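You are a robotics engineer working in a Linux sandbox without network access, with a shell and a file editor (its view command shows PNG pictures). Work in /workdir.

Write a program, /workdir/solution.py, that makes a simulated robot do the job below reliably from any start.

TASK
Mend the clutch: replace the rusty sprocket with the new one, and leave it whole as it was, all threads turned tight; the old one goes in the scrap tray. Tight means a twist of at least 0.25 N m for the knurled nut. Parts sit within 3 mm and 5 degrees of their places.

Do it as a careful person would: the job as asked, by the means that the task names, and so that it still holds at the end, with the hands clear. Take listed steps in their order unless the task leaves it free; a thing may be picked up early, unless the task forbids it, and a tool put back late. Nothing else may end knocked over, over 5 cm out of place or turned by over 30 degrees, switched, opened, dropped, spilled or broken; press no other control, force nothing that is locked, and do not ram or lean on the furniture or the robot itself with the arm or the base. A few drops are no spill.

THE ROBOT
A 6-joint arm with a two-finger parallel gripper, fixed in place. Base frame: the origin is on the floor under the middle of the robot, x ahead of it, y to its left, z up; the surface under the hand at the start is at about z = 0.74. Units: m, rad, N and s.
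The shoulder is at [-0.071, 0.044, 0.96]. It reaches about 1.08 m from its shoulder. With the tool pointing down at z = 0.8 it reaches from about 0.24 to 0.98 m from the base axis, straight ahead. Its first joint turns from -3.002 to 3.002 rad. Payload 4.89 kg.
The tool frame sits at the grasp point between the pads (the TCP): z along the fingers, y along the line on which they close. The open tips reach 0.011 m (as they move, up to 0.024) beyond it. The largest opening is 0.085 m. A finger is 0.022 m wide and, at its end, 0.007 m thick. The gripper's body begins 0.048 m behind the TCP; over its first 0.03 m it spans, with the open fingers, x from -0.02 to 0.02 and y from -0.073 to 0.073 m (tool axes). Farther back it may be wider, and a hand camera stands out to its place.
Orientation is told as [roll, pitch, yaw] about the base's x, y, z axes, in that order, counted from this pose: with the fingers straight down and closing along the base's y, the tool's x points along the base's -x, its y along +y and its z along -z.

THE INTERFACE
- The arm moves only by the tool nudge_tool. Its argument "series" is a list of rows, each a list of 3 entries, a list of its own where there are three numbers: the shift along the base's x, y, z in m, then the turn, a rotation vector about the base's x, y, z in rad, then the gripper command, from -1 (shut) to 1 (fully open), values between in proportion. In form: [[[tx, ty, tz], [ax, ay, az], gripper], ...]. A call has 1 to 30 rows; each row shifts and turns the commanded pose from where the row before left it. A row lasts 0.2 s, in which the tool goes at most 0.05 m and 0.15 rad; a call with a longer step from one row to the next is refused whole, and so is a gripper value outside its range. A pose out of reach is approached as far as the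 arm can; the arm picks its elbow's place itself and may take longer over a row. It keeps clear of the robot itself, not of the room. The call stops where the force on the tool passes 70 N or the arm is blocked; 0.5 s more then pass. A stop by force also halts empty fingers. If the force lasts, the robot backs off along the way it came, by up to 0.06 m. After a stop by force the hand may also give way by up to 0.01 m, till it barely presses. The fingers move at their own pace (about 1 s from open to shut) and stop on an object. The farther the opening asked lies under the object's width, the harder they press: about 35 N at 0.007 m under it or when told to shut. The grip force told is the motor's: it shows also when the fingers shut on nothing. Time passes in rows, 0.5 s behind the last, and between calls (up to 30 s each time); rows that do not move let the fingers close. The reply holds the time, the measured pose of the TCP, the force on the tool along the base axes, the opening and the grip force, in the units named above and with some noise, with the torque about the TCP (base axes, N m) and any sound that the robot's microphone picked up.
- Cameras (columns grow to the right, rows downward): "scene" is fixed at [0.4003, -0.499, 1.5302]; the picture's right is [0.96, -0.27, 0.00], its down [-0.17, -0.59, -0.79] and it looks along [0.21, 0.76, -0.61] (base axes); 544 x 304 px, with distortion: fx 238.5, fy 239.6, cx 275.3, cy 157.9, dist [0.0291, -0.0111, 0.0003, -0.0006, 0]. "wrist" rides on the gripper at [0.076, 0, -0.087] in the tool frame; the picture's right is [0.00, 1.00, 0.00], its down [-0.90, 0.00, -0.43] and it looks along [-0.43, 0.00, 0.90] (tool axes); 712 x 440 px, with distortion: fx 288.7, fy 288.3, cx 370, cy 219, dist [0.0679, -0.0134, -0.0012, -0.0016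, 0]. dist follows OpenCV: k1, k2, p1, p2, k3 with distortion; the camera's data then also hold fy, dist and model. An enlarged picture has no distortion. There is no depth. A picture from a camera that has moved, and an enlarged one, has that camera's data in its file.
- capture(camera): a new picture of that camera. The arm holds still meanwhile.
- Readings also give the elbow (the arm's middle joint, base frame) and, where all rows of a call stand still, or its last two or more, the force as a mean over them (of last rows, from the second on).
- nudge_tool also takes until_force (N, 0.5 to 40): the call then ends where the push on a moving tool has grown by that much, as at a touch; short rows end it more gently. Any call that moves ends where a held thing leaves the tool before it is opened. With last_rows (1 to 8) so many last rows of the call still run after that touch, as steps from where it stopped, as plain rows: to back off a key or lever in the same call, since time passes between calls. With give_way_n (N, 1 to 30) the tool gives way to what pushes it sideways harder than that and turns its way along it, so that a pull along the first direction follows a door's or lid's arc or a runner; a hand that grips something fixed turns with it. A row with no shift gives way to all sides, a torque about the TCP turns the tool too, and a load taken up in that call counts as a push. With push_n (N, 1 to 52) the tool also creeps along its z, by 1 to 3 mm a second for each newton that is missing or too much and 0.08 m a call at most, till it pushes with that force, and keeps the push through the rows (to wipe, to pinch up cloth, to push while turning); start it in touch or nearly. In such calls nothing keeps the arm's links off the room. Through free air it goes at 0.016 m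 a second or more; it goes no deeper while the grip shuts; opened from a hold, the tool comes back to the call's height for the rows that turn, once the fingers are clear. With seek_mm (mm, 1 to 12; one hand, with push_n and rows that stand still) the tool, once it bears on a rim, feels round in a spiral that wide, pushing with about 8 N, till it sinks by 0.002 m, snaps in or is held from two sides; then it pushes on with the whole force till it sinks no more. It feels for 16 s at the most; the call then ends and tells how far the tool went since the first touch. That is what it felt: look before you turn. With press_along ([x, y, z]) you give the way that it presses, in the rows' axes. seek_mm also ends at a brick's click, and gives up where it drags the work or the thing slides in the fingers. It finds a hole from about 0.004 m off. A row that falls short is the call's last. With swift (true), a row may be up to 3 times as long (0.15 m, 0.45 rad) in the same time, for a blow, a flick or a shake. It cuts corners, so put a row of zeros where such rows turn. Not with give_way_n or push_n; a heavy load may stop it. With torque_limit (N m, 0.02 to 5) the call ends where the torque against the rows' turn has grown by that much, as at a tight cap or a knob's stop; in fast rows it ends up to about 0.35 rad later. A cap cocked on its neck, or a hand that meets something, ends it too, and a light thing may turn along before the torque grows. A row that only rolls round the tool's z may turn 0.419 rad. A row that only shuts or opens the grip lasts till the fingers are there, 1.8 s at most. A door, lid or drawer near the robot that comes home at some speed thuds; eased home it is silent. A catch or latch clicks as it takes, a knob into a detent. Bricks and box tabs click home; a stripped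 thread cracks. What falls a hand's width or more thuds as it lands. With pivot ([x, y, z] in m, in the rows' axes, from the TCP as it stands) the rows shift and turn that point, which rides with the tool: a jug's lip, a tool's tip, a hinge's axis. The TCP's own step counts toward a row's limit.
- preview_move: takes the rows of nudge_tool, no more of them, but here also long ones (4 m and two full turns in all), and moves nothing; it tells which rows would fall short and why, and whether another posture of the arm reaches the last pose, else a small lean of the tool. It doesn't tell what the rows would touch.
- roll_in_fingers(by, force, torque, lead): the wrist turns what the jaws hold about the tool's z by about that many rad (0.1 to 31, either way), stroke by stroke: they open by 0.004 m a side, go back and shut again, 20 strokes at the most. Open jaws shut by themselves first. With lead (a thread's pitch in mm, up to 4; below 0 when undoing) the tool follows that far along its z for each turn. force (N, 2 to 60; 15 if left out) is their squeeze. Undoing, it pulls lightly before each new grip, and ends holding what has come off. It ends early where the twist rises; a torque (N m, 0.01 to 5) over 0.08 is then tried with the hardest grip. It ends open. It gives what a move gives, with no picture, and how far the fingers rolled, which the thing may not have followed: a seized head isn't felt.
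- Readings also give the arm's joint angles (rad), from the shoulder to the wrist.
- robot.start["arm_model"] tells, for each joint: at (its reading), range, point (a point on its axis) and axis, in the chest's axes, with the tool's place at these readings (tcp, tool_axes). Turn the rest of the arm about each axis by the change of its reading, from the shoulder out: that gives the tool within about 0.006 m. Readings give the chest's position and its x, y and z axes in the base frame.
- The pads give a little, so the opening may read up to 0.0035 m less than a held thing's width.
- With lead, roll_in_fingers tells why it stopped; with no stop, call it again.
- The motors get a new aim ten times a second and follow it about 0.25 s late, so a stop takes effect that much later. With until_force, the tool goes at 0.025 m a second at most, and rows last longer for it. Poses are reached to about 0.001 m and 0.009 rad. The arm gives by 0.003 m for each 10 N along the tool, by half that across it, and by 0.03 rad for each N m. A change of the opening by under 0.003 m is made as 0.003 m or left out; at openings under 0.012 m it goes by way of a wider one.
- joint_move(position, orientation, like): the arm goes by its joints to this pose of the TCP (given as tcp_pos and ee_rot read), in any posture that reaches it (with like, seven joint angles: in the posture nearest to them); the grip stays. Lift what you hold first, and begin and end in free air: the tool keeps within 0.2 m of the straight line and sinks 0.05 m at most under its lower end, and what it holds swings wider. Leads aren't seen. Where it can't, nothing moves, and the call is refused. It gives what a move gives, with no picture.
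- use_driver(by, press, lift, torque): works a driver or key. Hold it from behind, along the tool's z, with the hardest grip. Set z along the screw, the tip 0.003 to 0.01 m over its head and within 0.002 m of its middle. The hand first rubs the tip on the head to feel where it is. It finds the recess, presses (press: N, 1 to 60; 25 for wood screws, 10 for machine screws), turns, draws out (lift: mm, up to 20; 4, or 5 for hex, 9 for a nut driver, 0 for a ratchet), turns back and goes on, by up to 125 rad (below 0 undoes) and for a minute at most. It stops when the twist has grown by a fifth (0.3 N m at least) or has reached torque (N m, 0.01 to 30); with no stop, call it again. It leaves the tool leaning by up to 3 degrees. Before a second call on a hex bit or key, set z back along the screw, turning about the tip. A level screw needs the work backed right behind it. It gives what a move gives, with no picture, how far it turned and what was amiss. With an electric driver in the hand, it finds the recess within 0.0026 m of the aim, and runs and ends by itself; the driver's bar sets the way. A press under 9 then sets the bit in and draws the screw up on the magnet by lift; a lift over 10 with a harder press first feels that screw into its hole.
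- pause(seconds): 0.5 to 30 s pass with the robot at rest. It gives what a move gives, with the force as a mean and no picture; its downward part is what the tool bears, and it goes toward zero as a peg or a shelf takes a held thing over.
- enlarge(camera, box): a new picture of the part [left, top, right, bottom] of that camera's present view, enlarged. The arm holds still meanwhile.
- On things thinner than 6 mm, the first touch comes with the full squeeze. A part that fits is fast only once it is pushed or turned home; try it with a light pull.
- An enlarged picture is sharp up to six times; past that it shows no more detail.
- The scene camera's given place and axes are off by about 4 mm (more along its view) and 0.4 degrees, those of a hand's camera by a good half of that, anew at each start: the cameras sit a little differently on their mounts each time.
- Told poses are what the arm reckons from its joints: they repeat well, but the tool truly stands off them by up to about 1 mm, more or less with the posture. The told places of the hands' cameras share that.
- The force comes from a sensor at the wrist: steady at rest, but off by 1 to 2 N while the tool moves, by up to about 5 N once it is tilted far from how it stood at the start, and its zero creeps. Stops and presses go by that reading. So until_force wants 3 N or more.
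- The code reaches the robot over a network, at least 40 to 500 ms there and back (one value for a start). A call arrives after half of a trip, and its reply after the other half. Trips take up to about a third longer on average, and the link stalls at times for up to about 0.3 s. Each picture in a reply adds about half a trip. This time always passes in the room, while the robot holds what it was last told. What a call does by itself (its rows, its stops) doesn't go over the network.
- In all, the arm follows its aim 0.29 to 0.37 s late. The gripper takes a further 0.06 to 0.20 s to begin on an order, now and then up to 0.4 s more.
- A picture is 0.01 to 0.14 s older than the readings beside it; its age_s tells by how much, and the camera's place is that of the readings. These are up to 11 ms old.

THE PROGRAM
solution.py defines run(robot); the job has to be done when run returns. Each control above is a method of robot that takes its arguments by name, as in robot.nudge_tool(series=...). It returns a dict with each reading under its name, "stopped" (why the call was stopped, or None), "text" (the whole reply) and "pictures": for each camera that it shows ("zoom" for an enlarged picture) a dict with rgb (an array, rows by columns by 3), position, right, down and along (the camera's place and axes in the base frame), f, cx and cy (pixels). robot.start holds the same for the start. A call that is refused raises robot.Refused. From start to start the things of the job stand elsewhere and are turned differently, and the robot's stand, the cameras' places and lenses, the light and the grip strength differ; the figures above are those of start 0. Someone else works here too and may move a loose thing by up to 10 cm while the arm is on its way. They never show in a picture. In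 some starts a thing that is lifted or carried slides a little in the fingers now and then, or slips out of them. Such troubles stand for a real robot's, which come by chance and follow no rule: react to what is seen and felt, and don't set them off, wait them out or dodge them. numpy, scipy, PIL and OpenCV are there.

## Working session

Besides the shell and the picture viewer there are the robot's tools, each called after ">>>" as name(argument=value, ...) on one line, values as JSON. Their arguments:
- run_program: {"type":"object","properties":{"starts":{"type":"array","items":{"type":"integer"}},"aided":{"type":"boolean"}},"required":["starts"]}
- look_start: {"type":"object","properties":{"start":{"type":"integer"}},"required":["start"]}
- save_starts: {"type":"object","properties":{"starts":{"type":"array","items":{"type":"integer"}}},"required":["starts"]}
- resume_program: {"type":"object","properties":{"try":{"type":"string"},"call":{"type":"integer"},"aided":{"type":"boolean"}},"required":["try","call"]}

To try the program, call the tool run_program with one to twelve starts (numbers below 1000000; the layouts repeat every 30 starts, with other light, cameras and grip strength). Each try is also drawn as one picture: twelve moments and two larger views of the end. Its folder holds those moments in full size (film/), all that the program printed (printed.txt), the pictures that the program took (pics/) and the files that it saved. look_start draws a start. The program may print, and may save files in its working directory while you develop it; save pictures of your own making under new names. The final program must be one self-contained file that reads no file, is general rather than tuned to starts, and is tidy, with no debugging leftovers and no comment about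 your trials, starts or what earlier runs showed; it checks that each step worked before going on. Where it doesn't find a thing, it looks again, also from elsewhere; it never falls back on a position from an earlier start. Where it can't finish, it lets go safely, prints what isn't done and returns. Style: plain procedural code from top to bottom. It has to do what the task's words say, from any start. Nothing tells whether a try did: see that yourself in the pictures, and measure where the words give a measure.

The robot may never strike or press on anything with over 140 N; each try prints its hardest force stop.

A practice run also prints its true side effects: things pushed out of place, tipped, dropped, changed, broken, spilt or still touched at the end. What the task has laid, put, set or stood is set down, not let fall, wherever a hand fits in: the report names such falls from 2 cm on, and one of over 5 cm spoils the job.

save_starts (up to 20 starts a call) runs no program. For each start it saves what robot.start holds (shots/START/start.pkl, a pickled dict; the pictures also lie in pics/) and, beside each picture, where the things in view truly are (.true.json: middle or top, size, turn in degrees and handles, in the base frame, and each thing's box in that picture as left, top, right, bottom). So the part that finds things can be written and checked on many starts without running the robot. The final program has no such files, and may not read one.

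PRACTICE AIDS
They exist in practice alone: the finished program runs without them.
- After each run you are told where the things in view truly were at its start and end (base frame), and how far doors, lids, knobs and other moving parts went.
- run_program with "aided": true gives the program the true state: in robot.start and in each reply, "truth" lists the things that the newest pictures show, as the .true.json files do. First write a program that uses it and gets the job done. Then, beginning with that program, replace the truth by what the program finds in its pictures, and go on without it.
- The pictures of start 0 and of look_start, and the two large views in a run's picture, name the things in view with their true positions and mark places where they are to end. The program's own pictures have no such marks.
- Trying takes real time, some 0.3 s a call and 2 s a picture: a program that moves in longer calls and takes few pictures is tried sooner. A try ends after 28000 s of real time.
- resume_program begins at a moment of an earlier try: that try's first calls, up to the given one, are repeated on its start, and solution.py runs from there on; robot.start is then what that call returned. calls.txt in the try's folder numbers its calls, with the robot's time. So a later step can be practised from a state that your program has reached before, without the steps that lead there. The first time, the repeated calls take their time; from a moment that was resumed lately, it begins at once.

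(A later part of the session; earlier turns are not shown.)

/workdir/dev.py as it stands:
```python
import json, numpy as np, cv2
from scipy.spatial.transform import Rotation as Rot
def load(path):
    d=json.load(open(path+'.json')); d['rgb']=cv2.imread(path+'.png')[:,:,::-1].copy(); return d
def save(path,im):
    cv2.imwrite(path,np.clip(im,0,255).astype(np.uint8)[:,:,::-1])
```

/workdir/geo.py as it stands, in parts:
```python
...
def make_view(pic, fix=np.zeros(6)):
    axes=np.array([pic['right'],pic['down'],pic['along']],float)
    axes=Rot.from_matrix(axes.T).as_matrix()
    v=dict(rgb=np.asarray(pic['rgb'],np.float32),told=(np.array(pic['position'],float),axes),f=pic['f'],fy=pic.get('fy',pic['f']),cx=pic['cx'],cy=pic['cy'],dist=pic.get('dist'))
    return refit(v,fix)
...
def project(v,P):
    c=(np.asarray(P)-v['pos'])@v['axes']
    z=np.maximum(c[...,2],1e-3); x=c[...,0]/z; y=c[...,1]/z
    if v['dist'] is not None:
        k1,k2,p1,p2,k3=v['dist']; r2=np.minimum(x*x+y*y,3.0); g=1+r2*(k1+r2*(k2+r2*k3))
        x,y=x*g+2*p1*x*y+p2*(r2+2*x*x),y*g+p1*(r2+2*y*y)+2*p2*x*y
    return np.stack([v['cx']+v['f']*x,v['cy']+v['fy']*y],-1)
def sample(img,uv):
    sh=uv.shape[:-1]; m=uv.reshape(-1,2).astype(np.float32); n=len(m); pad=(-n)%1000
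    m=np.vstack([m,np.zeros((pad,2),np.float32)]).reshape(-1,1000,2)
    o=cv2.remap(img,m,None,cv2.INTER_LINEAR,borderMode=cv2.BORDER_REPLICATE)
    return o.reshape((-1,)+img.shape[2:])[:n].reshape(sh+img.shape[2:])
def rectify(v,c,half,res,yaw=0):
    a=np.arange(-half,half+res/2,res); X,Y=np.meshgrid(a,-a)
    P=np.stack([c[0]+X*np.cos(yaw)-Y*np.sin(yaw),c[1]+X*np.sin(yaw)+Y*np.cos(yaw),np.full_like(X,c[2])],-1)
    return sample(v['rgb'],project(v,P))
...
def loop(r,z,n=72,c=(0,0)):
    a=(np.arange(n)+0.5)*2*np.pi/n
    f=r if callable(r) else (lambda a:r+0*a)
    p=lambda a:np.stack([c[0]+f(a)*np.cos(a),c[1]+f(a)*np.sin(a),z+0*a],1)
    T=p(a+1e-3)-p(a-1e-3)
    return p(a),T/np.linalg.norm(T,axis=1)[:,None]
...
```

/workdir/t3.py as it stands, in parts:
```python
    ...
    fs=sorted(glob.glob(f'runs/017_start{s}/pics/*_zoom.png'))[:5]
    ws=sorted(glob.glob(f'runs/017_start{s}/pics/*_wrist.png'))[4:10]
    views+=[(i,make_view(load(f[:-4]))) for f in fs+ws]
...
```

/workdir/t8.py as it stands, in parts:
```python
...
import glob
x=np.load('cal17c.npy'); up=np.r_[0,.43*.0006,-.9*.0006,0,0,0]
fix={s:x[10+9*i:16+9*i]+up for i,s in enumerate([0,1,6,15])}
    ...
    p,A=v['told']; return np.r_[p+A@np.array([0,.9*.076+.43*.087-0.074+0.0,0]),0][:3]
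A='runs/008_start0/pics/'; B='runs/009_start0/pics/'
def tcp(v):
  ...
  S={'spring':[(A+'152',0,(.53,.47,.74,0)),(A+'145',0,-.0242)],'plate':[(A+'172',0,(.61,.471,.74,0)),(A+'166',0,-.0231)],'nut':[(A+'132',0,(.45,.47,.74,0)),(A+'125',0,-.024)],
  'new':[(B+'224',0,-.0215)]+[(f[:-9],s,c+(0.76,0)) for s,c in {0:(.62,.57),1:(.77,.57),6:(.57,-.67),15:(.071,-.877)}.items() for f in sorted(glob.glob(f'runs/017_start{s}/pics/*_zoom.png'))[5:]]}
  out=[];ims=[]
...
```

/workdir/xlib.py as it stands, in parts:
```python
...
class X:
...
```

View /workdir/pics/m1.png

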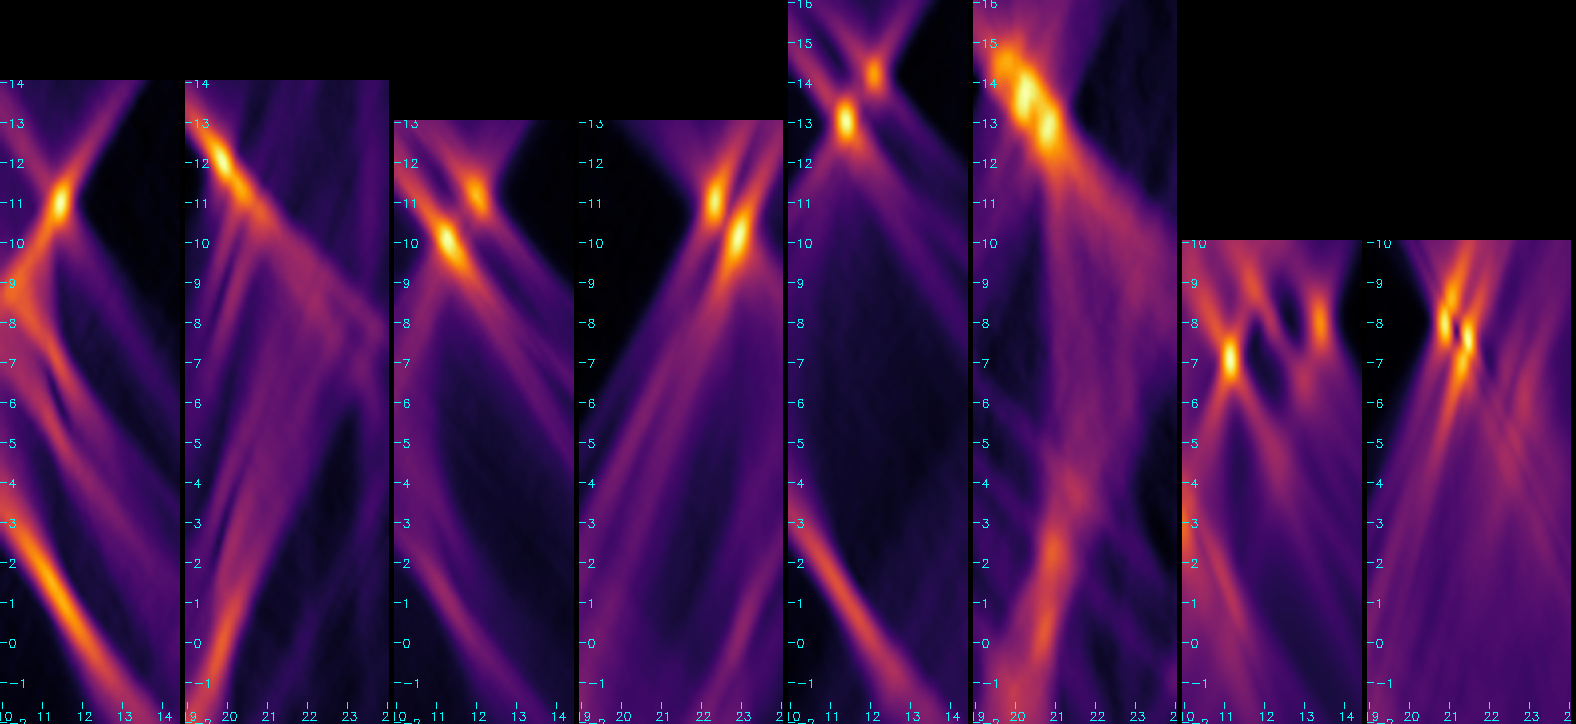

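View /workdir/pics/m2.png

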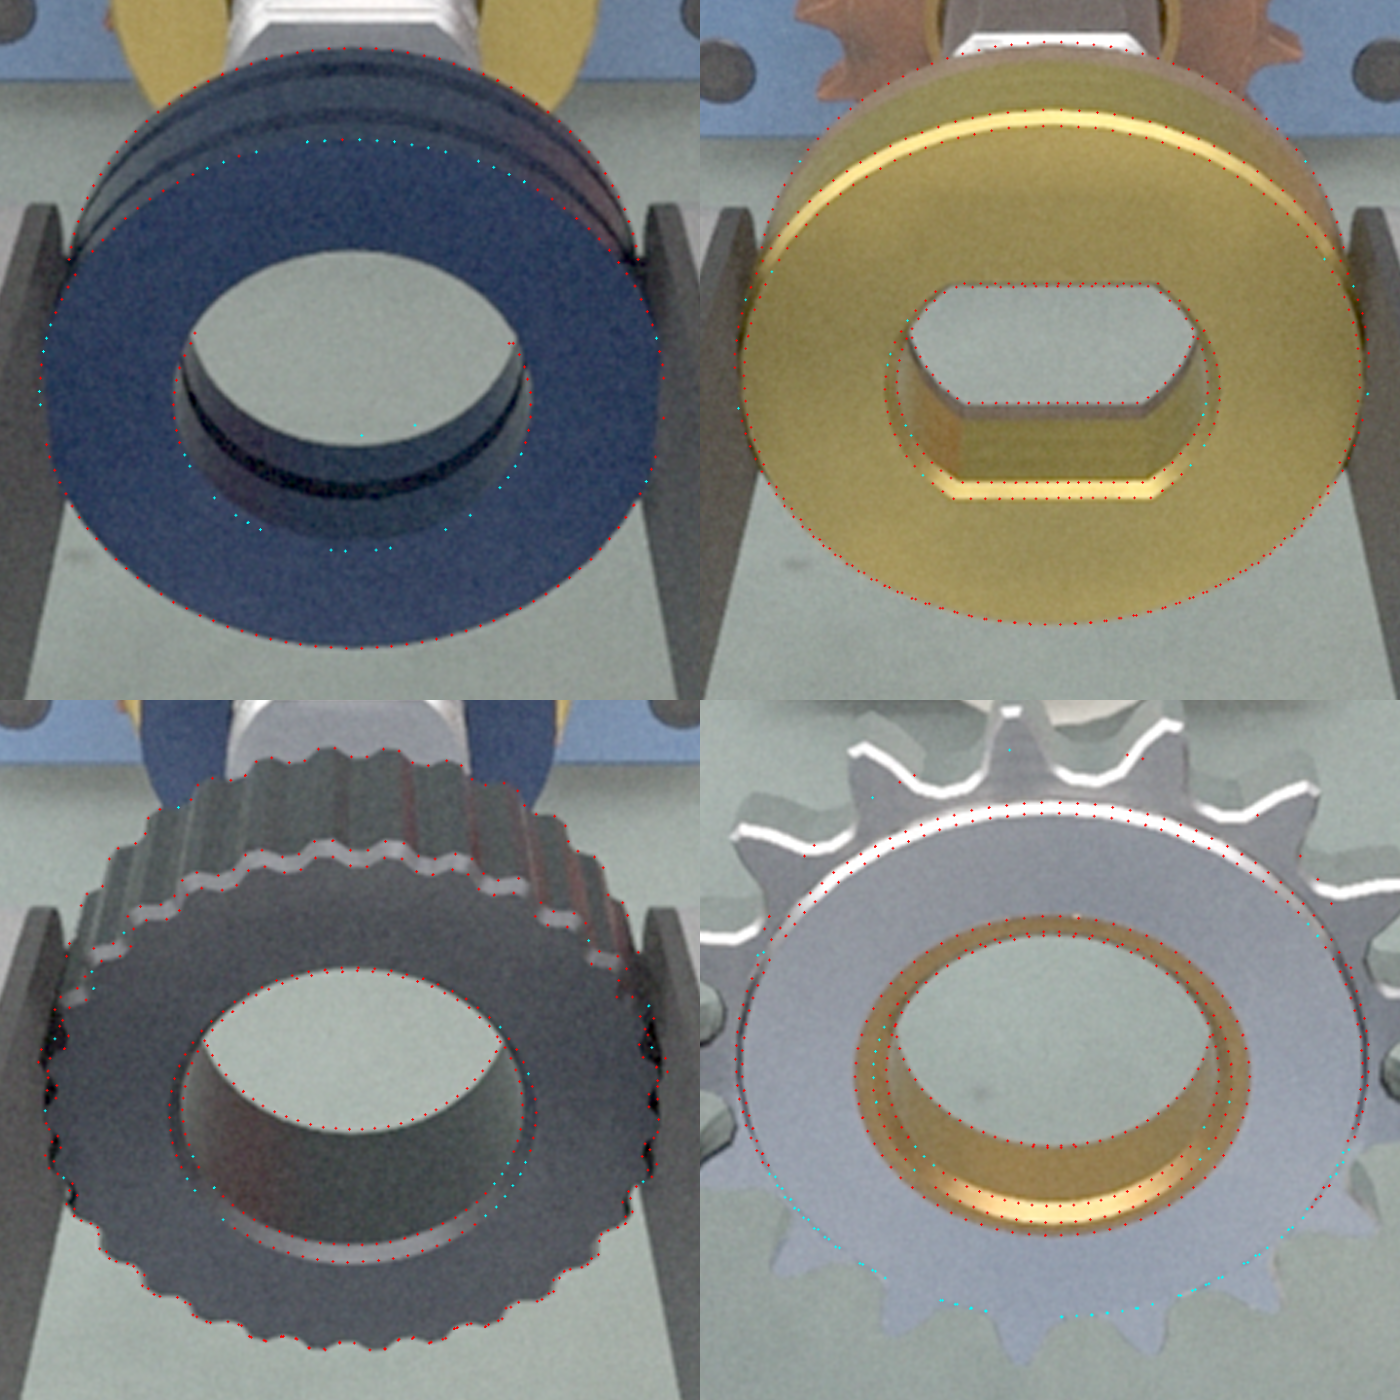

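```bash
cd /workdir
cat > exp.py <<'EOF'
def run(robot):
    x=X(robot)
    t=[t for t in robot.start['truth'] if t['name']=='knurled nut'][0]
    c=np.array(t['centre']); psi=np.radians(t['yaw'])+Y
    cmd=np.array(x.r['tcp_pos']); yaw=x.r['ee_rot'][2]
    def to(p,y=None,tag=None,step=0.04,**k):
        nonlocal cmd,yaw
        y=yaw if y is None else y
        d=np.array(p)-cmd; n=int(max(np.linalg.norm(d)/step,abs(y-yaw)/0.14))+1
        r=robot.nudge_tool(series=[[list(d/n),[0,0,(y-yaw)/n],1]]*n,**k); cmd=np.array(p,float); yaw=y
        if tag: print(tag,np.round((np.array(r['tcp_pos'])-cmd)*1e3,1),np.round((np.array(r['ee_rot'])-[0,0,yaw])*1e3),end=' | ')
        return np.array(r['tcp_pos'])
    to([c[0],c[1],1.1],psi)
    h=np.array([c[0],c[1],0.88])
    to(h,tag='first')
    for i in range(3):
        r=robot.pause(seconds=0.5); print('wait',np.round((np.array(r['tcp_pos'])-cmd)*1e3,1),end=' ')
    print()
    for i in range(5):
        to(h+[0,0,0.012]); to(h,tag='updown')
    print()
    for i in range(5):
        to(h+[0,0,0.012]); to(h,tag='slow',until_force=5)
    print()
    for i in range(6):
        to(h-[0,0,0.002*(i+1)],tag='step')
    print()
    for d in ([.0005,0],[.001,0],[.0015,0],[.001,0],[.0005,0],[0,0],[0,.0005],[0,.001],[0,.0015],[0,.001],[0,.0005],[0,0]):
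        to(h+[d[0],d[1],0],tag='lat')
    print()
    for d in ([.0005,0],[.001,0],[-.001,0],[0,0],[0,.0005],[0,.001],[0,-.001],[0,0]):
        to(h+[d[0],d[1],0.012]); to(h+[d[0],d[1],0],tag='lat+ud')
    print()
EOF
cat xlib.py exp.py > solution.py
python3 - <<'EOF'
import json,glob,numpy as np
for s in range(20):
    T={}
    for f in glob.glob(f'/workdir/shots/{s}/pics/*.true.json'):
        for t in json.load(open(f))['things']:
            if 'centre' in t: T[t['name']]=t
    if 'leaflet' in T and 'knurled nut' in T:
        n=T['knurled nut']; l=T['leaflet']; a=np.radians(n['yaw']); d=np.array(l['centre'])-n['centre']
        print(s,n['centre'][:2],n['yaw'],np.round([d[0]*np.cos(a)+d[1]*np.sin(a),-d[0]*np.sin(a)+d[1]*np.cos(a)],2),l['size'],l['yaw']-n['yaw'],l['tilt'],l['foot_top_z'])
EOF
```

```text
14 [0.48, 0.6] 0.0 [-0.12  0.2 ] [0.42, 0.193, 0.265] -7.0 0 [0.74, 1.005]
19 [0.38, 0.6] 0.0 [-0.12  0.23] [0.42, 0.193, 0.265] -9.0 0 [0.74, 1.005]
```

>>> run_program(starts=[0,1], aided=true)

```text
start 0: the program ran to its end; ended at 64 s after 59 calls; force stops 0; side effects: none; picture: runs/018_start0/film.png
truly, at the start (base frame, m): new sprocket middle [0.62, 0.57, 0.764], turned 0.0 degrees; pressure plate middle [0.43, 0.6, 0.794], turned 0.0 degrees; disc spring pack middle [0.43, 0.6, 0.806], turned 0.0 degrees; knurled nut middle [0.43, 0.6, 0.819], turned 0.0 degrees; rusty sprocket middle [0.43, 0.6, 0.785], turned 0.0 degrees; scrap tray top [0.276, 0.563, 0.744], turned 3.0 degrees; scrap tray middle [0.276, 0.563, 0.754], turned 3.0 degrees
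truly, at the end (base frame, m): new sprocket middle [0.62, 0.57, 0.764], turned 0.0 degrees; pressure plate middle [0.43, 0.6, 0.794], turned 0.0 degrees; disc spring pack middle [0.43, 0.6, 0.806], turned 0.0 degrees; knurled nut middle [0.43, 0.6, 0.819], turned 0.0 degrees; rusty sprocket middle [0.43, 0.6, 0.785], turned 0.0 degrees; scrap tray top [0.276, 0.563, 0.744], turned 3.0 degrees; scrap tray middle [0.276, 0.563, 0.754], turned 3.0 degrees; leaflet middle [0.335, 0.904, 0.873], turned 3.0 degrees
first [-0.2  0.3 -0.3] [ 3.  4. -4.] | wait [-0.2  0.3 -0.4] wait [-0.2  0.3 -0.4] wait [-0.2  0.3 -0.4] 
updown [-0.1  0.4 -0.8] [ 3.  4. -4.] | updown [-0.4  0.5 -0.7] [ 3.  4. -4.] | updown [-0.5  0.2 -0.8] [ 3.  4. -4.] | updown [-0.7  0.2 -0.7] [ 3.  4. -4.] | updown [-0.6  0.1 -0.4] [ 3.  4. -4.] | 
slow [-0.4 -0.1 -0.7] [ 3.  4. -4.] | slow [-0.8  0.  -0.6] [ 3.  4. -4.] | slow [ 0.3  0.5 -0.8] [ 3.  4. -4.] | slow [ 0.1  0.2 -0.9] [ 3.  4. -4.] | slow [-0.2  0.2 -0.7] [ 3.  4. -4.] | 
step [-0.2  0.1 -0.9] [ 3.  4. -4.] | step [-0.3  0.  -0.7] [ 3.  4. -4.] | step [-0.2 -0.2 -1.1] [ 3.  4. -4.] | step [-0.2  0.  -0.7] [ 3.  4. -4.] | step [-0.3  0.  -1. ] [ 2.  4. -4.] | step [-0.5  0.1 -0.8] [ 2.  4. -4.] | 
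lat [ 0.  -0.4 -0.8] [ 2.  4. -4.] | lat [-0.5 -0.4 -0.8] [ 3.  4. -4.] | lat [ 0.2  0.4 -1. ] [ 3.  4. -4.] | lat [ 0.5  0.4 -0.7] [ 2.  4. -4.] | lat [-0.1  0.6 -0.9] [ 2.  4. -4.] | lat [ 0.4  0.6 -1. ] [ 3.  4. -4.] | lat [-0.5  0.4 -0.7] [ 2.  4. -4.] | lat [-0.5 -0.2 -0.8] [ 3.  4. -4.] | lat [-0.3  0.1 -0.7] [ 3.  4. -4.] | lat [-0.2  0.6 -0.7] [ 3.  4. -4.] | lat [-0.6  0.4 -0.8] [ 2.  4. -4.] | lat [-0.6  0.9 -0.9] [ 3.  4. -4.] | 
lat+ud [-0.1  0.2 -0.9] [ 3.  4. -4.] | lat+ud [-0.7  0.3 -0.2] [ 3.  4. -4.] | lat+ud [ 0.1  0.7 -0.9] [ 3.  4. -4.] | lat+ud [ 0.1  0.1 -0.9] [ 3.  4. -4.] | lat+ud [ 0.1  0.3 -1.2] [ 3.  4. -4.] | lat+ud [-0.1 -0.2 -0.9] [ 3.  4. -4.] | lat+ud [-0.5 -0.1 -0.7] [ 2.  4. -4.] | lat+ud [-0.1  0.1 -0.4] [ 3.  4. -4.] |

start 1: the program ran to its end; ended at 56 s after 59 calls; force stops 0; side effects: none; picture: runs/018_start1/film.png
truly, at the start (base frame, m): new sprocket middle [0.77, 0.57, 0.764], turned 0.0 degrees; pressure plate middle [0.58, 0.6, 0.794], turned 0.0 degrees; disc spring pack middle [0.58, 0.6, 0.806], turned 0.0 degrees; knurled nut middle [0.58, 0.6, 0.819], turned 0.0 degrees; rusty sprocket middle [0.58, 0.6, 0.785], turned 0.0 degrees; scrap tray top [0.43, 0.462, 0.744], turned 36.0 degrees; scrap tray middle [0.43, 0.462, 0.754], turned 36.0 degrees
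truly, at the end (base frame, m): new sprocket middle [0.77, 0.57, 0.764], turned 0.0 degrees; pressure plate middle [0.58, 0.6, 0.794], turned 0.0 degrees; disc spring pack middle [0.58, 0.6, 0.806], turned 0.0 degrees; knurled nut middle [0.58, 0.6, 0.819], turned 0.0 degrees; rusty sprocket middle [0.58, 0.6, 0.785], turned 0.0 degrees; scrap tray top [0.43, 0.462, 0.744], turned 36.0 degrees; leaflet middle [0.503, 0.782, 0.873], turned -5.0 degrees; scrap tray middle [0.43, 0.462, 0.754], turned 36.0 degrees
first [-0.3  0.6 -0.3] [-2.  3.  0.] | wait [-0.4  0.5 -0.3] wait [-0.4  0.5 -0.3] wait [-0.4  0.5 -0.4] 
updown [-0.2  0.9 -1.1] [-2.  3. -2.] | updown [-0.1  0.9 -0.9] [-2.  3.  0.] | updown [-0.3  0.7 -0.7] [-2.  3.  0.] | updown [-0.2  0.6 -0.6] [-2.  3.  0.] | updown [-0.4  0.8 -0.9] [-2.  3.  0.] | 
slow [-0.3  0.8 -0.7] [-2.  3.  0.] | slow [-0.4  0.8 -0.3] [-2.  3.  0.] | slow [-0.3  0.6 -0.6] [-2.  3.  0.] | slow [-0.4  0.8 -0.8] [-2.  3. -2.] | slow [-0.5  0.6 -0.8] [-2.  3. -2.] | 
step [-0.5  0.8 -0.8] [-2.  3.  0.] | step [-0.3  0.7 -0.9] [-2.  3.  0.] | step [-0.4  0.6 -0.9] [-2.  3.  0.] | step [-0.2  0.8 -0.9] [-2.  3.  0.] | step [-0.3  0.8 -0.9] [-2.  3.  0.] | step [-0.3  0.7 -0.9] [-2.  3.  0.] | 
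lat [-0.3  1.4 -0.9] [-2.  3.  0.] | lat [ 0.   0.3 -0.8] [-2.  3.  0.] | lat [ 0.   1.1 -0.5] [-2.  3.  0.] | lat [ 0.   0.3 -0.7] [-2.  3.  0.] | lat [ 0.5  0.3 -0.8] [-2.  3.  0.] | lat [ 0.1  1.2 -0.6] [-2.  3.  0.] | lat [ 0.1  0.6 -0.5] [-2.  3.  0.] | lat [-0.6  1.2 -0.6] [-2.  3.  0.] | lat [-0.5  0.6 -0.6] [-2.  3. -2.] | lat [-0.5  1.1 -0.6] [-2.  3.  0.] | lat [ 0.5  0.7 -0.7] [-2.  3.  0.] | lat [ 0.4  1.3 -0.7] [-2.  3.  0.] | 
lat+ud [-0.4  0.9 -0.2] [-2.  3.  0.] | lat+ud [-0.2  1.  -0.5] [-2.  3.  0.] | lat+ud [ 0.   1.4 -0.9] [-2.  3.  0.] | lat+ud [ 0.2  0.9 -0.3] [-2.  3.  0.] | lat+ud [ 0.2  0.7 -0.9] [-2.  3.  0.] | lat+ud [-0.7  1.  -0.6] [-2.  3.  0.] | lat+ud [ 0.1  0.4 -0.5] [-2.  3.  0.] | lat+ud [ 0.1  1.2 -1.9] [-2.  3.  0.] |
```

```bash
cd /workdir && cat > t9.py <<'EOF'
from dev import *; from geo import *
import glob,pickle
def truth(s):
    T={}
    for f in glob.glob(f'/workdir/shots/{s}/pics/*.true.json'):
        for t in json.load(open(f))['things']:
            if 'centre' in t: T[t['name']]=t
    return T
def med(v,P):
    uv=project(v,P); H,W=v['rgb'].shape[:2]
    if (uv<2).any() or (uv[:,0]>W-3).any() or (uv[:,1]>H-3).any(): return None
    return np.median(sample(v['rgb'],uv),0)
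def feat(c,b):
    l=np.log((c+4)/(b+4)); return np.round([l.mean(),l[0]-l[1],l[2]-l[1]],2)
if __name__=='__main__':
  ims=[]
  for s in range(20):
    st=pickle.load(open(f'shots/{s}/start.pkl','rb')); T=truth(s)
    if 'knurled nut' not in T: print(s,'no nut'); continue
    c=np.array(T['knurled nut']['centre']); a=np.radians(T['knurled nut']['yaw']); R=rot([0,0,0,0,0,a])
    for cam in('scene','wrist'):
        v=make_view(st['pictures'][cam]); o=np.r_[c[:2],0]
        b=med(v,loop(.085,.74)[0]+o)
        if cam=='scene': ims.append(rectify(v,(c[0],c[1],.75),.3,.002,a)[50:250,:300])
        if b is None: continue
        g=np.array([[x,y,.75] for x in(-.05,-.036,-.03,.03,.036,.05) for y in np.arange(-.03,.031,.01)])@R.T+o
        out=[s,cam,np.round(b),'blue',feat(med(v,g),b)]
        if 'scrap tray' in T:
            m=med(v,loop(.02,.744)[0]+np.r_[T['scrap tray']['centre'][:2],0]); 
            if m is not None: out+=['tray',feat(m,b)]
        if 'new sprocket' in T:
            n=np.r_[T['new sprocket']['centre'][:2],0]; m=med(v,loop(.017,.768)[0]+n)
            if m is not None: out+=['steel',feat(m,b)]
        print(*out)
  while len(ims)%5: ims.append(ims[0]*0)
  save('pics/m1.png',np.vstack([np.hstack(ims[i:i+5]) for i in range(0,len(ims),5)]))
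EOF
python3 t9.py
```

```text
0 scene [109. 126. 125.] blue [-0.32 -0.16  0.32] tray [-0.49  1.3  -0.08] steel [0.07 0.1  0.02]
0 wrist [116. 126. 119.] blue [-0.39 -0.05  0.28] tray [-0.32  1.14 -0.05] steel [ 0.12  0.12 -0.01]
1 scene [128. 142. 145.] blue [-0.39 -0.13  0.3 ] tray [-0.36  1.06 -0.02] steel [0.35 0.09 0.  ]
1 wrist [130. 142. 153.] blue [-0.31 -0.19  0.36] tray [-0.28  0.99 -0.02] steel [ 0.12  0.11 -0.01]
2 scene [109. 126. 126.] blue [-0.32 -0.11  0.25] steel [0.34 0.12 0.  ]
3 scene [134. 145. 141.] blue [-0.26 -0.12  0.27] tray [-0.43  1.12 -0.04] steel [ 0.44  0.1  -0.  ]
3 wrist [126. 136. 133.] blue [-0.33 -0.16  0.33] tray [-0.34  1.11 -0.05] steel [0.12 0.11 0.02]
4 scene [105. 122. 123.] blue [-0.34 -0.15  0.26] tray [-0.31  0.99 -0.04] steel [-0.08  0.08  0.04]
4 wrist [118. 134. 132.] blue [-0.41 -0.14  0.32] tray [-0.39  1.18 -0.05]
5 scene [ 91. 100.  95.] blue [-0.29 -0.16  0.3 ] steel [ 0.04  0.08 -0.02]
6 scene [ 99. 108.  99.] blue [-0.54 -0.01  0.2 ] tray [-0.43  1.19 -0.08] steel [ 0.11  0.06 -0.02]
7 scene [113. 116. 120.] blue [-0.26 -0.17  0.21] steel [-0.08  0.01 -0.07]
7 wrist [108. 115. 111.] blue [-0.42 -0.08  0.27]
8 scene [101. 108. 102.] blue [-0.3  -0.17  0.27] tray [-0.41  1.13 -0.04] steel [0.29 0.09 0.02]
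8 wrist [106. 118. 114.] blue [-0.31 -0.2   0.31] steel [-1.07  0.08  0.03]
10 scene [141. 158. 159.] blue [-0.39 -0.12  0.22] steel [ 0.25  0.1  -0.  ]
11 scene [131. 128. 125.] blue [-0.27 -0.21  0.24] steel [ 0.09 -0.04 -0.02]
11 wrist [118. 125. 120.] blue [-0.26 -0.21  0.35] steel [0.13 0.04 0.1 ]
12 scene [ 95. 105. 103.] blue [-0.32 -0.18  0.31] tray [-0.53  1.37 -0.1 ] steel [0.12 0.08 0.04]
12 wrist [74. 79. 85.] blue [-0.77  0.01 -0.03] tray [ 0.05  1.08 -0.09] steel [ 0.37  0.02 -0.06]
13 scene [118. 133. 134.] blue [-0.29 -0.16  0.22] tray [-0.47  1.26 -0.07] steel [ 0.21  0.12 -0.01]
14 scene [102. 116. 113.] blue [-0.25 -0.17  0.31] tray [-0.55  1.35 -0.07] steel [-0.02  0.    0.05]
14 wrist [100. 113. 114.] blue [-0.32 -0.16  0.25] tray [-0.3   1.07 -0.03] steel [ 0.29  0.13 -0.01]
15 scene [122. 136. 135.] blue [-0.34 -0.11  0.31] tray [-0.31  1.04 -0.02] steel [0.23 0.1  0.01]
15 wrist [107. 116. 113.] blue [-0.29 -0.19  0.29] tray [-0.38  1.17 -0.05]
16 scene [143. 154. 149.] blue [-0.25 -0.13  0.25] tray [-0.32  1.   -0.02]
16 wrist [133. 142. 138.] blue [-0.38 -0.1   0.33] tray [-0.31  1.12 -0.06] steel [0.07 0.09 0.01]
18 scene [107. 119. 118.] blue [-0.52 -0.05  0.17] tray [-0.3   1.05 -0.03] steel [ 0.25  0.13 -0.  ]
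18 wrist [143. 152. 144.] blue [-0.28 -0.17  0.32] tray [-0.37  1.16 -0.05] steel [-1.37  0.09  0.04]
19 scene [118. 135. 138.] blue [-0.32 -0.16  0.27] tray [-0.46  1.2  -0.06] steel [-0.08  0.07  0.06]
19 wrist [136. 151. 149.] blue [-0.35 -0.17  0.29] tray [-0.41  1.15 -0.04] steel [0.24 0.11 0.01]
```

View /workdir/pics/m1.png

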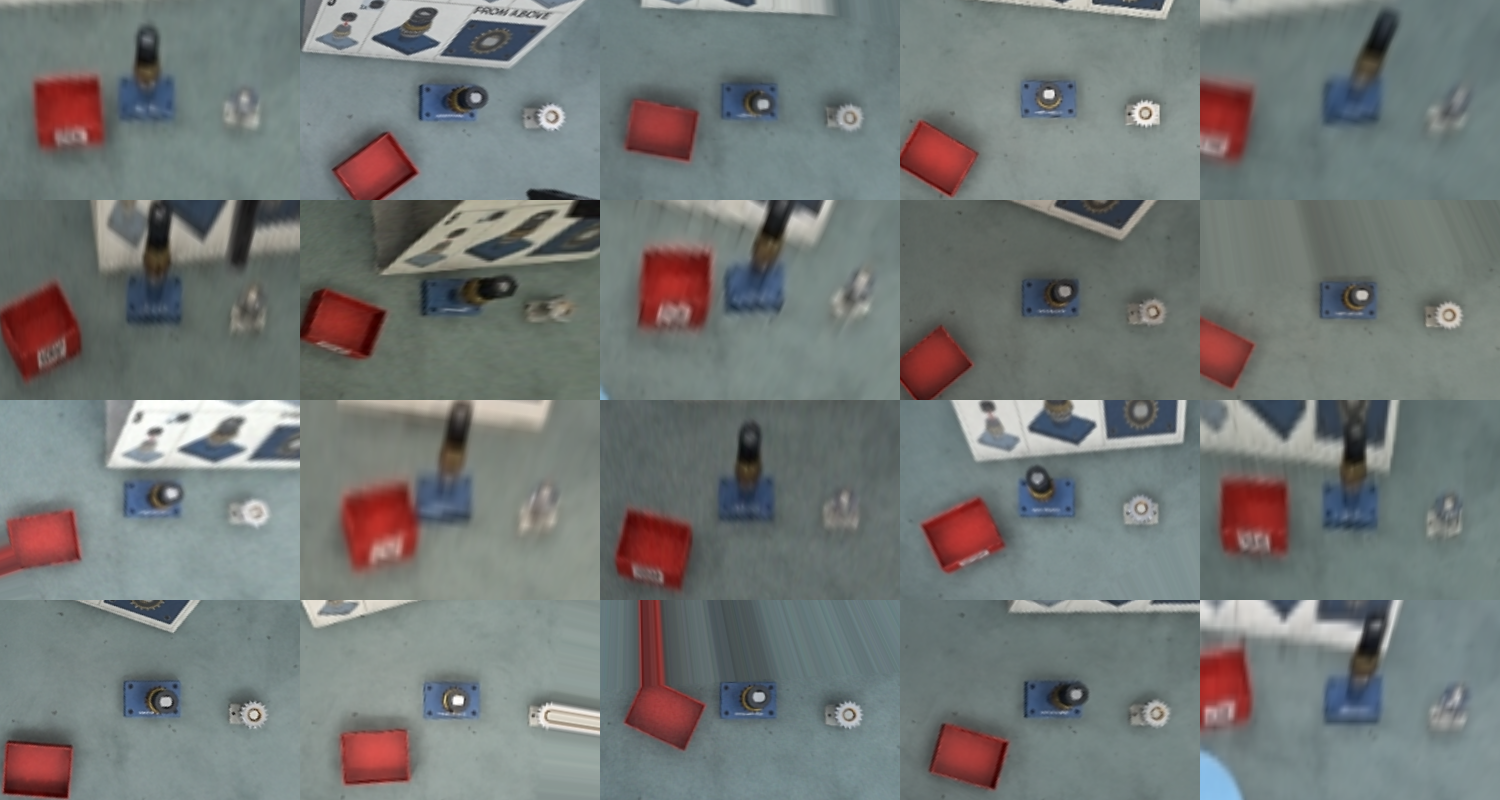

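```bash
cd /workdir && grep -h "^roll" runs/0{03,04,05,06,07,09,10,11,12,13,14,15,16}_start0/printed.txt | cut -c1-520 | awk '!s[$0]++' | tail -12; echo; grep -ho "stopped in row[^|]*" runs/*/printed.txt | sed 's/row [0-9]*/row N/' | cut -c1-200 | sort | uniq -c | sort -rn | head; cat runs/009_start0/solution.py | sed -n '/^def run/,$p' | head -70
```

```text
roll {'by': 1.0, 'torque': 0.3, 'lead': 1.5, 'force': 30} | [0.4299, 0.6002, 0.8376] [-0.001, 0.0, -0.736] F [0.21, -0.81, -0.76] T [0.12, 0.0, -0.01] w 0.0619 0.1 the twist at the wrist rose to the torque asked for ['fingers rolled: 0.0', 'strokes: 2']
roll {'by': 1.0, 'torque': 0.4, 'lead': 1.5, 'force': 30} | [0.4299, 0.6002, 0.8377] [0.0, 0.0, -0.772] F [0.91, 0.24, -0.42] T [-0.04, 0.16, 0.01] w 0.0619 0.0 the twist at the wrist rose to the torque asked for ['fingers rolled: 0.0', 'strokes: 2']
roll {'by': 1.0, 'torque': 0.4, 'lead': 1.5, 'force': 30} | [0.4298, 0.6002, 0.8378] [-0.002, 0.0, -0.779] F [0.29, 0.06, -0.16] T [-0.02, 0.02, 0.02] w 0.0619 0.1 the twist at the wrist rose to the torque asked for ['fingers rolled: 0.0', 'strokes: 2']
roll {'by': 1.0, 'torque': 0.5, 'lead': 1.5, 'force': 30} | [0.4298, 0.6006, 0.8379] [0.0, 0.0, -1.082] F [0.72, -0.35, 0.03] T [0.02, 0.06, 0.02] w 0.0619 0.0 the twist at the wrist rose to the torque asked for ['fingers rolled: 0.227', 'strokes: 2']
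roll {'by': 1.0, 'torque': 0.6, 'lead': 1.5, 'force': 30} | [0.4296, 0.6005, 0.8381] [-0.002, 0.002, -0.792] F [0.91, 0.26, -0.19] T [-0.08, 0.07, 0.04] w 0.0619 0.2 the twist at the wrist rose to the torque asked for ['fingers rolled: 0.401', 'strokes: 2']
roll {'by': 1.0, 'torque': 0.8, 'lead': 1.5, 'force': 30} | [0.4301, 0.6005, 0.8382] [-0.002, -0.002, -1.791] F [1.15, -0.13, -0.24] T [0.01, 0.09, 0.04] w 0.0619 0.2  ['fingers rolled: 0.995', 'strokes: 1']
roll {'by': 1.0, 'torque': 1.0, 'lead': 1.5, 'force': 30} | [0.43, 0.6008, 0.8382] [0.0, -0.001, -1.723] F [1.02, 0.26, 0.27] T [-0.03, 0.14, 0.03] w 0.0629 0.1  ['fingers rolled: 0.995', 'strokes: 1']
roll {'by': 1.0, 'torque': 1.3, 'lead': 1.5, 'force': 30} | [0.43, 0.6009, 0.8383] [0.0, -0.003, -1.66] F [0.82, -0.06, 0.26] T [0.02, 0.06, 0.0] w 0.0629 0.0  ['fingers rolled: 0.995', 'strokes: 1']

     39 stopped in row N: the force on the tool changed by as much as was asked; the commanded pose now lies on the r 
     34 stopped in row N: the force on the tool changed by as much as was asked; the commanded pose now lies on the ro 
      9 stopped in row N: the force on the tool changed by as much as was asked; the commanded pose now lies on the row's line, as far along as the tool got
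      3 stopped in row N: it sank and bears again, or is held from two sides; the commanded pose is now the measured o ['the tool went since the first touch: [-0.0005, -0.0014, -0.0301]']
      2 stopped in row N: the held thing left the tool; the commanded pose is now the measured one 
      1 stopped in row N: the torque grew by the amount asked; the commanded pose is now the measured one 
      1 stopped in row N: the force on the tool passed its limit at 107 N (the readings are from after the stop); the  ['stops so far: 1, the hardest at 107 N']
      1 stopped in row N: the force on the tool changed by as much as was asked; the commanded pose now lies on the row's line, as far along as the tool got clock: 86.8 
      1 stopped in row N: the force on the tool changed by as much as was asked; the commanded pose now lies on the row's line, as far along as the tool got clock: 64.3 
      1 stopped in row N: the force on the tool changed by as much as was asked; the commanded pose now lies on the row's line, as far along as the tool got clock: 41.0 
def run(robot):
    x=X(robot)
    def pick(px,py,z,w):
        x.go([px,py,0.87],g=G(w+0.014))
        x.go([px,py,z+0.04],g=G(w+0.014))
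        x.shot([270,130,470,330])
        x.go([px,py,z],g=G(w+0.014))
        x.grip(-1)
        x.rel([0,0,0.03],-1,n=10,until_force=10)
        x.go([px,py,0.86],g=-1)
        x.shot(HB,1)
    def tryins(zb,reach,offs):
        for dx,dy,a in offs:
            x.go([0.43+dx,0.6+dy,0.8215+reach+0.0015+0.006],(0,0,Y+a),g=-1)
            print('try',dx,dy,a,x.r['tcp_pos'],x.r['ee_rot'])
            d=0.8215-zb+0.006+0.003
            r=x.rel([0,0,-0.02],-1,n=20,until_force=5)
            if not r['stopped']: r=x.rel([0,0,-(d-0.02)],-1,n=30,until_force=5)
            print('      depth above seat %.1f'%((r['tcp_pos'][2]-(zb+reach+0.0015))*1000))
            if (dx,dy,a)!=offs[-1]: x.rel([0,0,0.8215+reach+0.012-r['tcp_pos'][2]],-1,n=15)
        x.shot(HB,1)
    pick(0.62,0.57,0.76+0.0215,0.054)
    tryins(0.781,0.020,[(0.001,0,0),(0.002,0,0),(0.003,0,0),(0,0.001,0),(0,0.002,0),(0,0.003,0),(0,0,0)])
    x.grip(G(0.066))
    x.go([0.43,0.6,0.87],g=G(0.066))
    pick(0.6104,0.47,0.7633,0.046)
    tryins(0.789,0.0216,[(0.001,0,0),(0.002,0,0),(0,0.001,0),(0,0.002,0),(0,0,0.05),(0,0,0.1),(0,0,0.16),(0,0,0)])
    x.grip(G(0.058))
    x.go([0.43,0.6,0.87],g=G(0.058))
    pick(0.53,0.47,0.7643,0.04)
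    tryins(0.800,0.0227,[(0.001,0,0),(0.002,0,0),(0,0.002,0),(0,0,0)])
    x.grip(G(0.052))
    x.go([0.43,0.6,0.87],g=G(0.052))
    pick(0.45,0.47,0.7643,0.042)
    tryins(0.812,0.0225,[(0.001,0,0),(0.002,0,0),(0,0.002,0),(0,0,0)])
```

```bash
cd /workdir && cat > t10.py <<'EOF'
from t9 import *
for s,c in {0:(.43,.60,0),1:(.58,.6,0),6:(.6,-.48,-90),15:(.225,-.764,-135)}.items():
    R=rot([0,0,0,0,0,np.radians(c[2])]); o=np.r_[c[:2],0]
    for f in sorted(glob.glob(f'runs/017_start{s}/pics/*_wrist.png'))[4:10]:
        v=make_view(load(f[:-4])); b=med(v,np.array([[x,y,.74] for x in np.arange(-.04,.04,.01) for y in(-.06,-.07)])@R.T+o)
        if b is not None: print(np.round(b),end=' ')
    print()
A='runs/008_start0/pics/'
for f,c,r in[('132',(.45,.47,.754),.016),('152',(.53,.47,.752),.016),('172',(.61,.471,.751),.017),('179',(.43,.6,.789),.018),('138',(.43,.6,.812),.017),('159',(.43,.6,.8),.018)]:
    v=make_view(load(A+f+'_zoom')); print(f,feat(med(v,loop(r,c[2])[0]+np.r_[c[:2],0]),np.array([116,126,119])))
for s,c in {0:(.62,.57),1:(.77,.57),6:(.57,-.67),15:(.071,-.877)}.items():
    f=sorted(glob.glob(f'runs/017_start{s}/pics/*_zoom.png'))[5]; v=make_view(load(f[:-4]),np.load('cal17c.npy')[10+9*[0,1,6,15].index(s):][:6]); o=np.r_[c,0]; b=med(v,loop(.036,.768)[0]+o)
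    print(s,feat(med(v,loop(.0125,.768)[0]+o),b),feat(med(v,loop(.017,.768)[0]+o),b))
EOF
python3 t10.py
```

```text
[130. 141. 133.] [113. 125. 118.] [115. 128. 120.] [132. 142. 135.] [89. 90. 95.] 
[146. 160. 173.] [123. 137. 150.] [130. 142. 155.] [135. 149. 162.] [ 95. 100. 119.] 
[114. 129. 122.] [ 96. 111. 105.] [108. 123. 117.] [112. 128. 122.] [86. 93. 95.] 
[133. 144. 139.] [111. 120. 117.] [114. 124. 120.] [118. 128. 124.] [86. 88. 93.] 
132 [-0.94  0.03  0.1 ]
152 [-1.09 -0.21  0.49]
172 [-0.24  0.27 -0.71]
179 [-0.6   0.46 -0.18]
138 [-1.16 -0.21  0.5 ]
159 [-0.29  0.18 -0.67]
0 [-0.24  0.41 -0.6 ] [0.22 0.09 0.07]
1 [-0.29  0.4  -0.55] [0.19 0.09 0.05]
6 [-0.25  0.41 -0.57] [0.22 0.08 0.06]
15 [-0.24  0.41 -0.59] [0.25 0.09 0.06]
```

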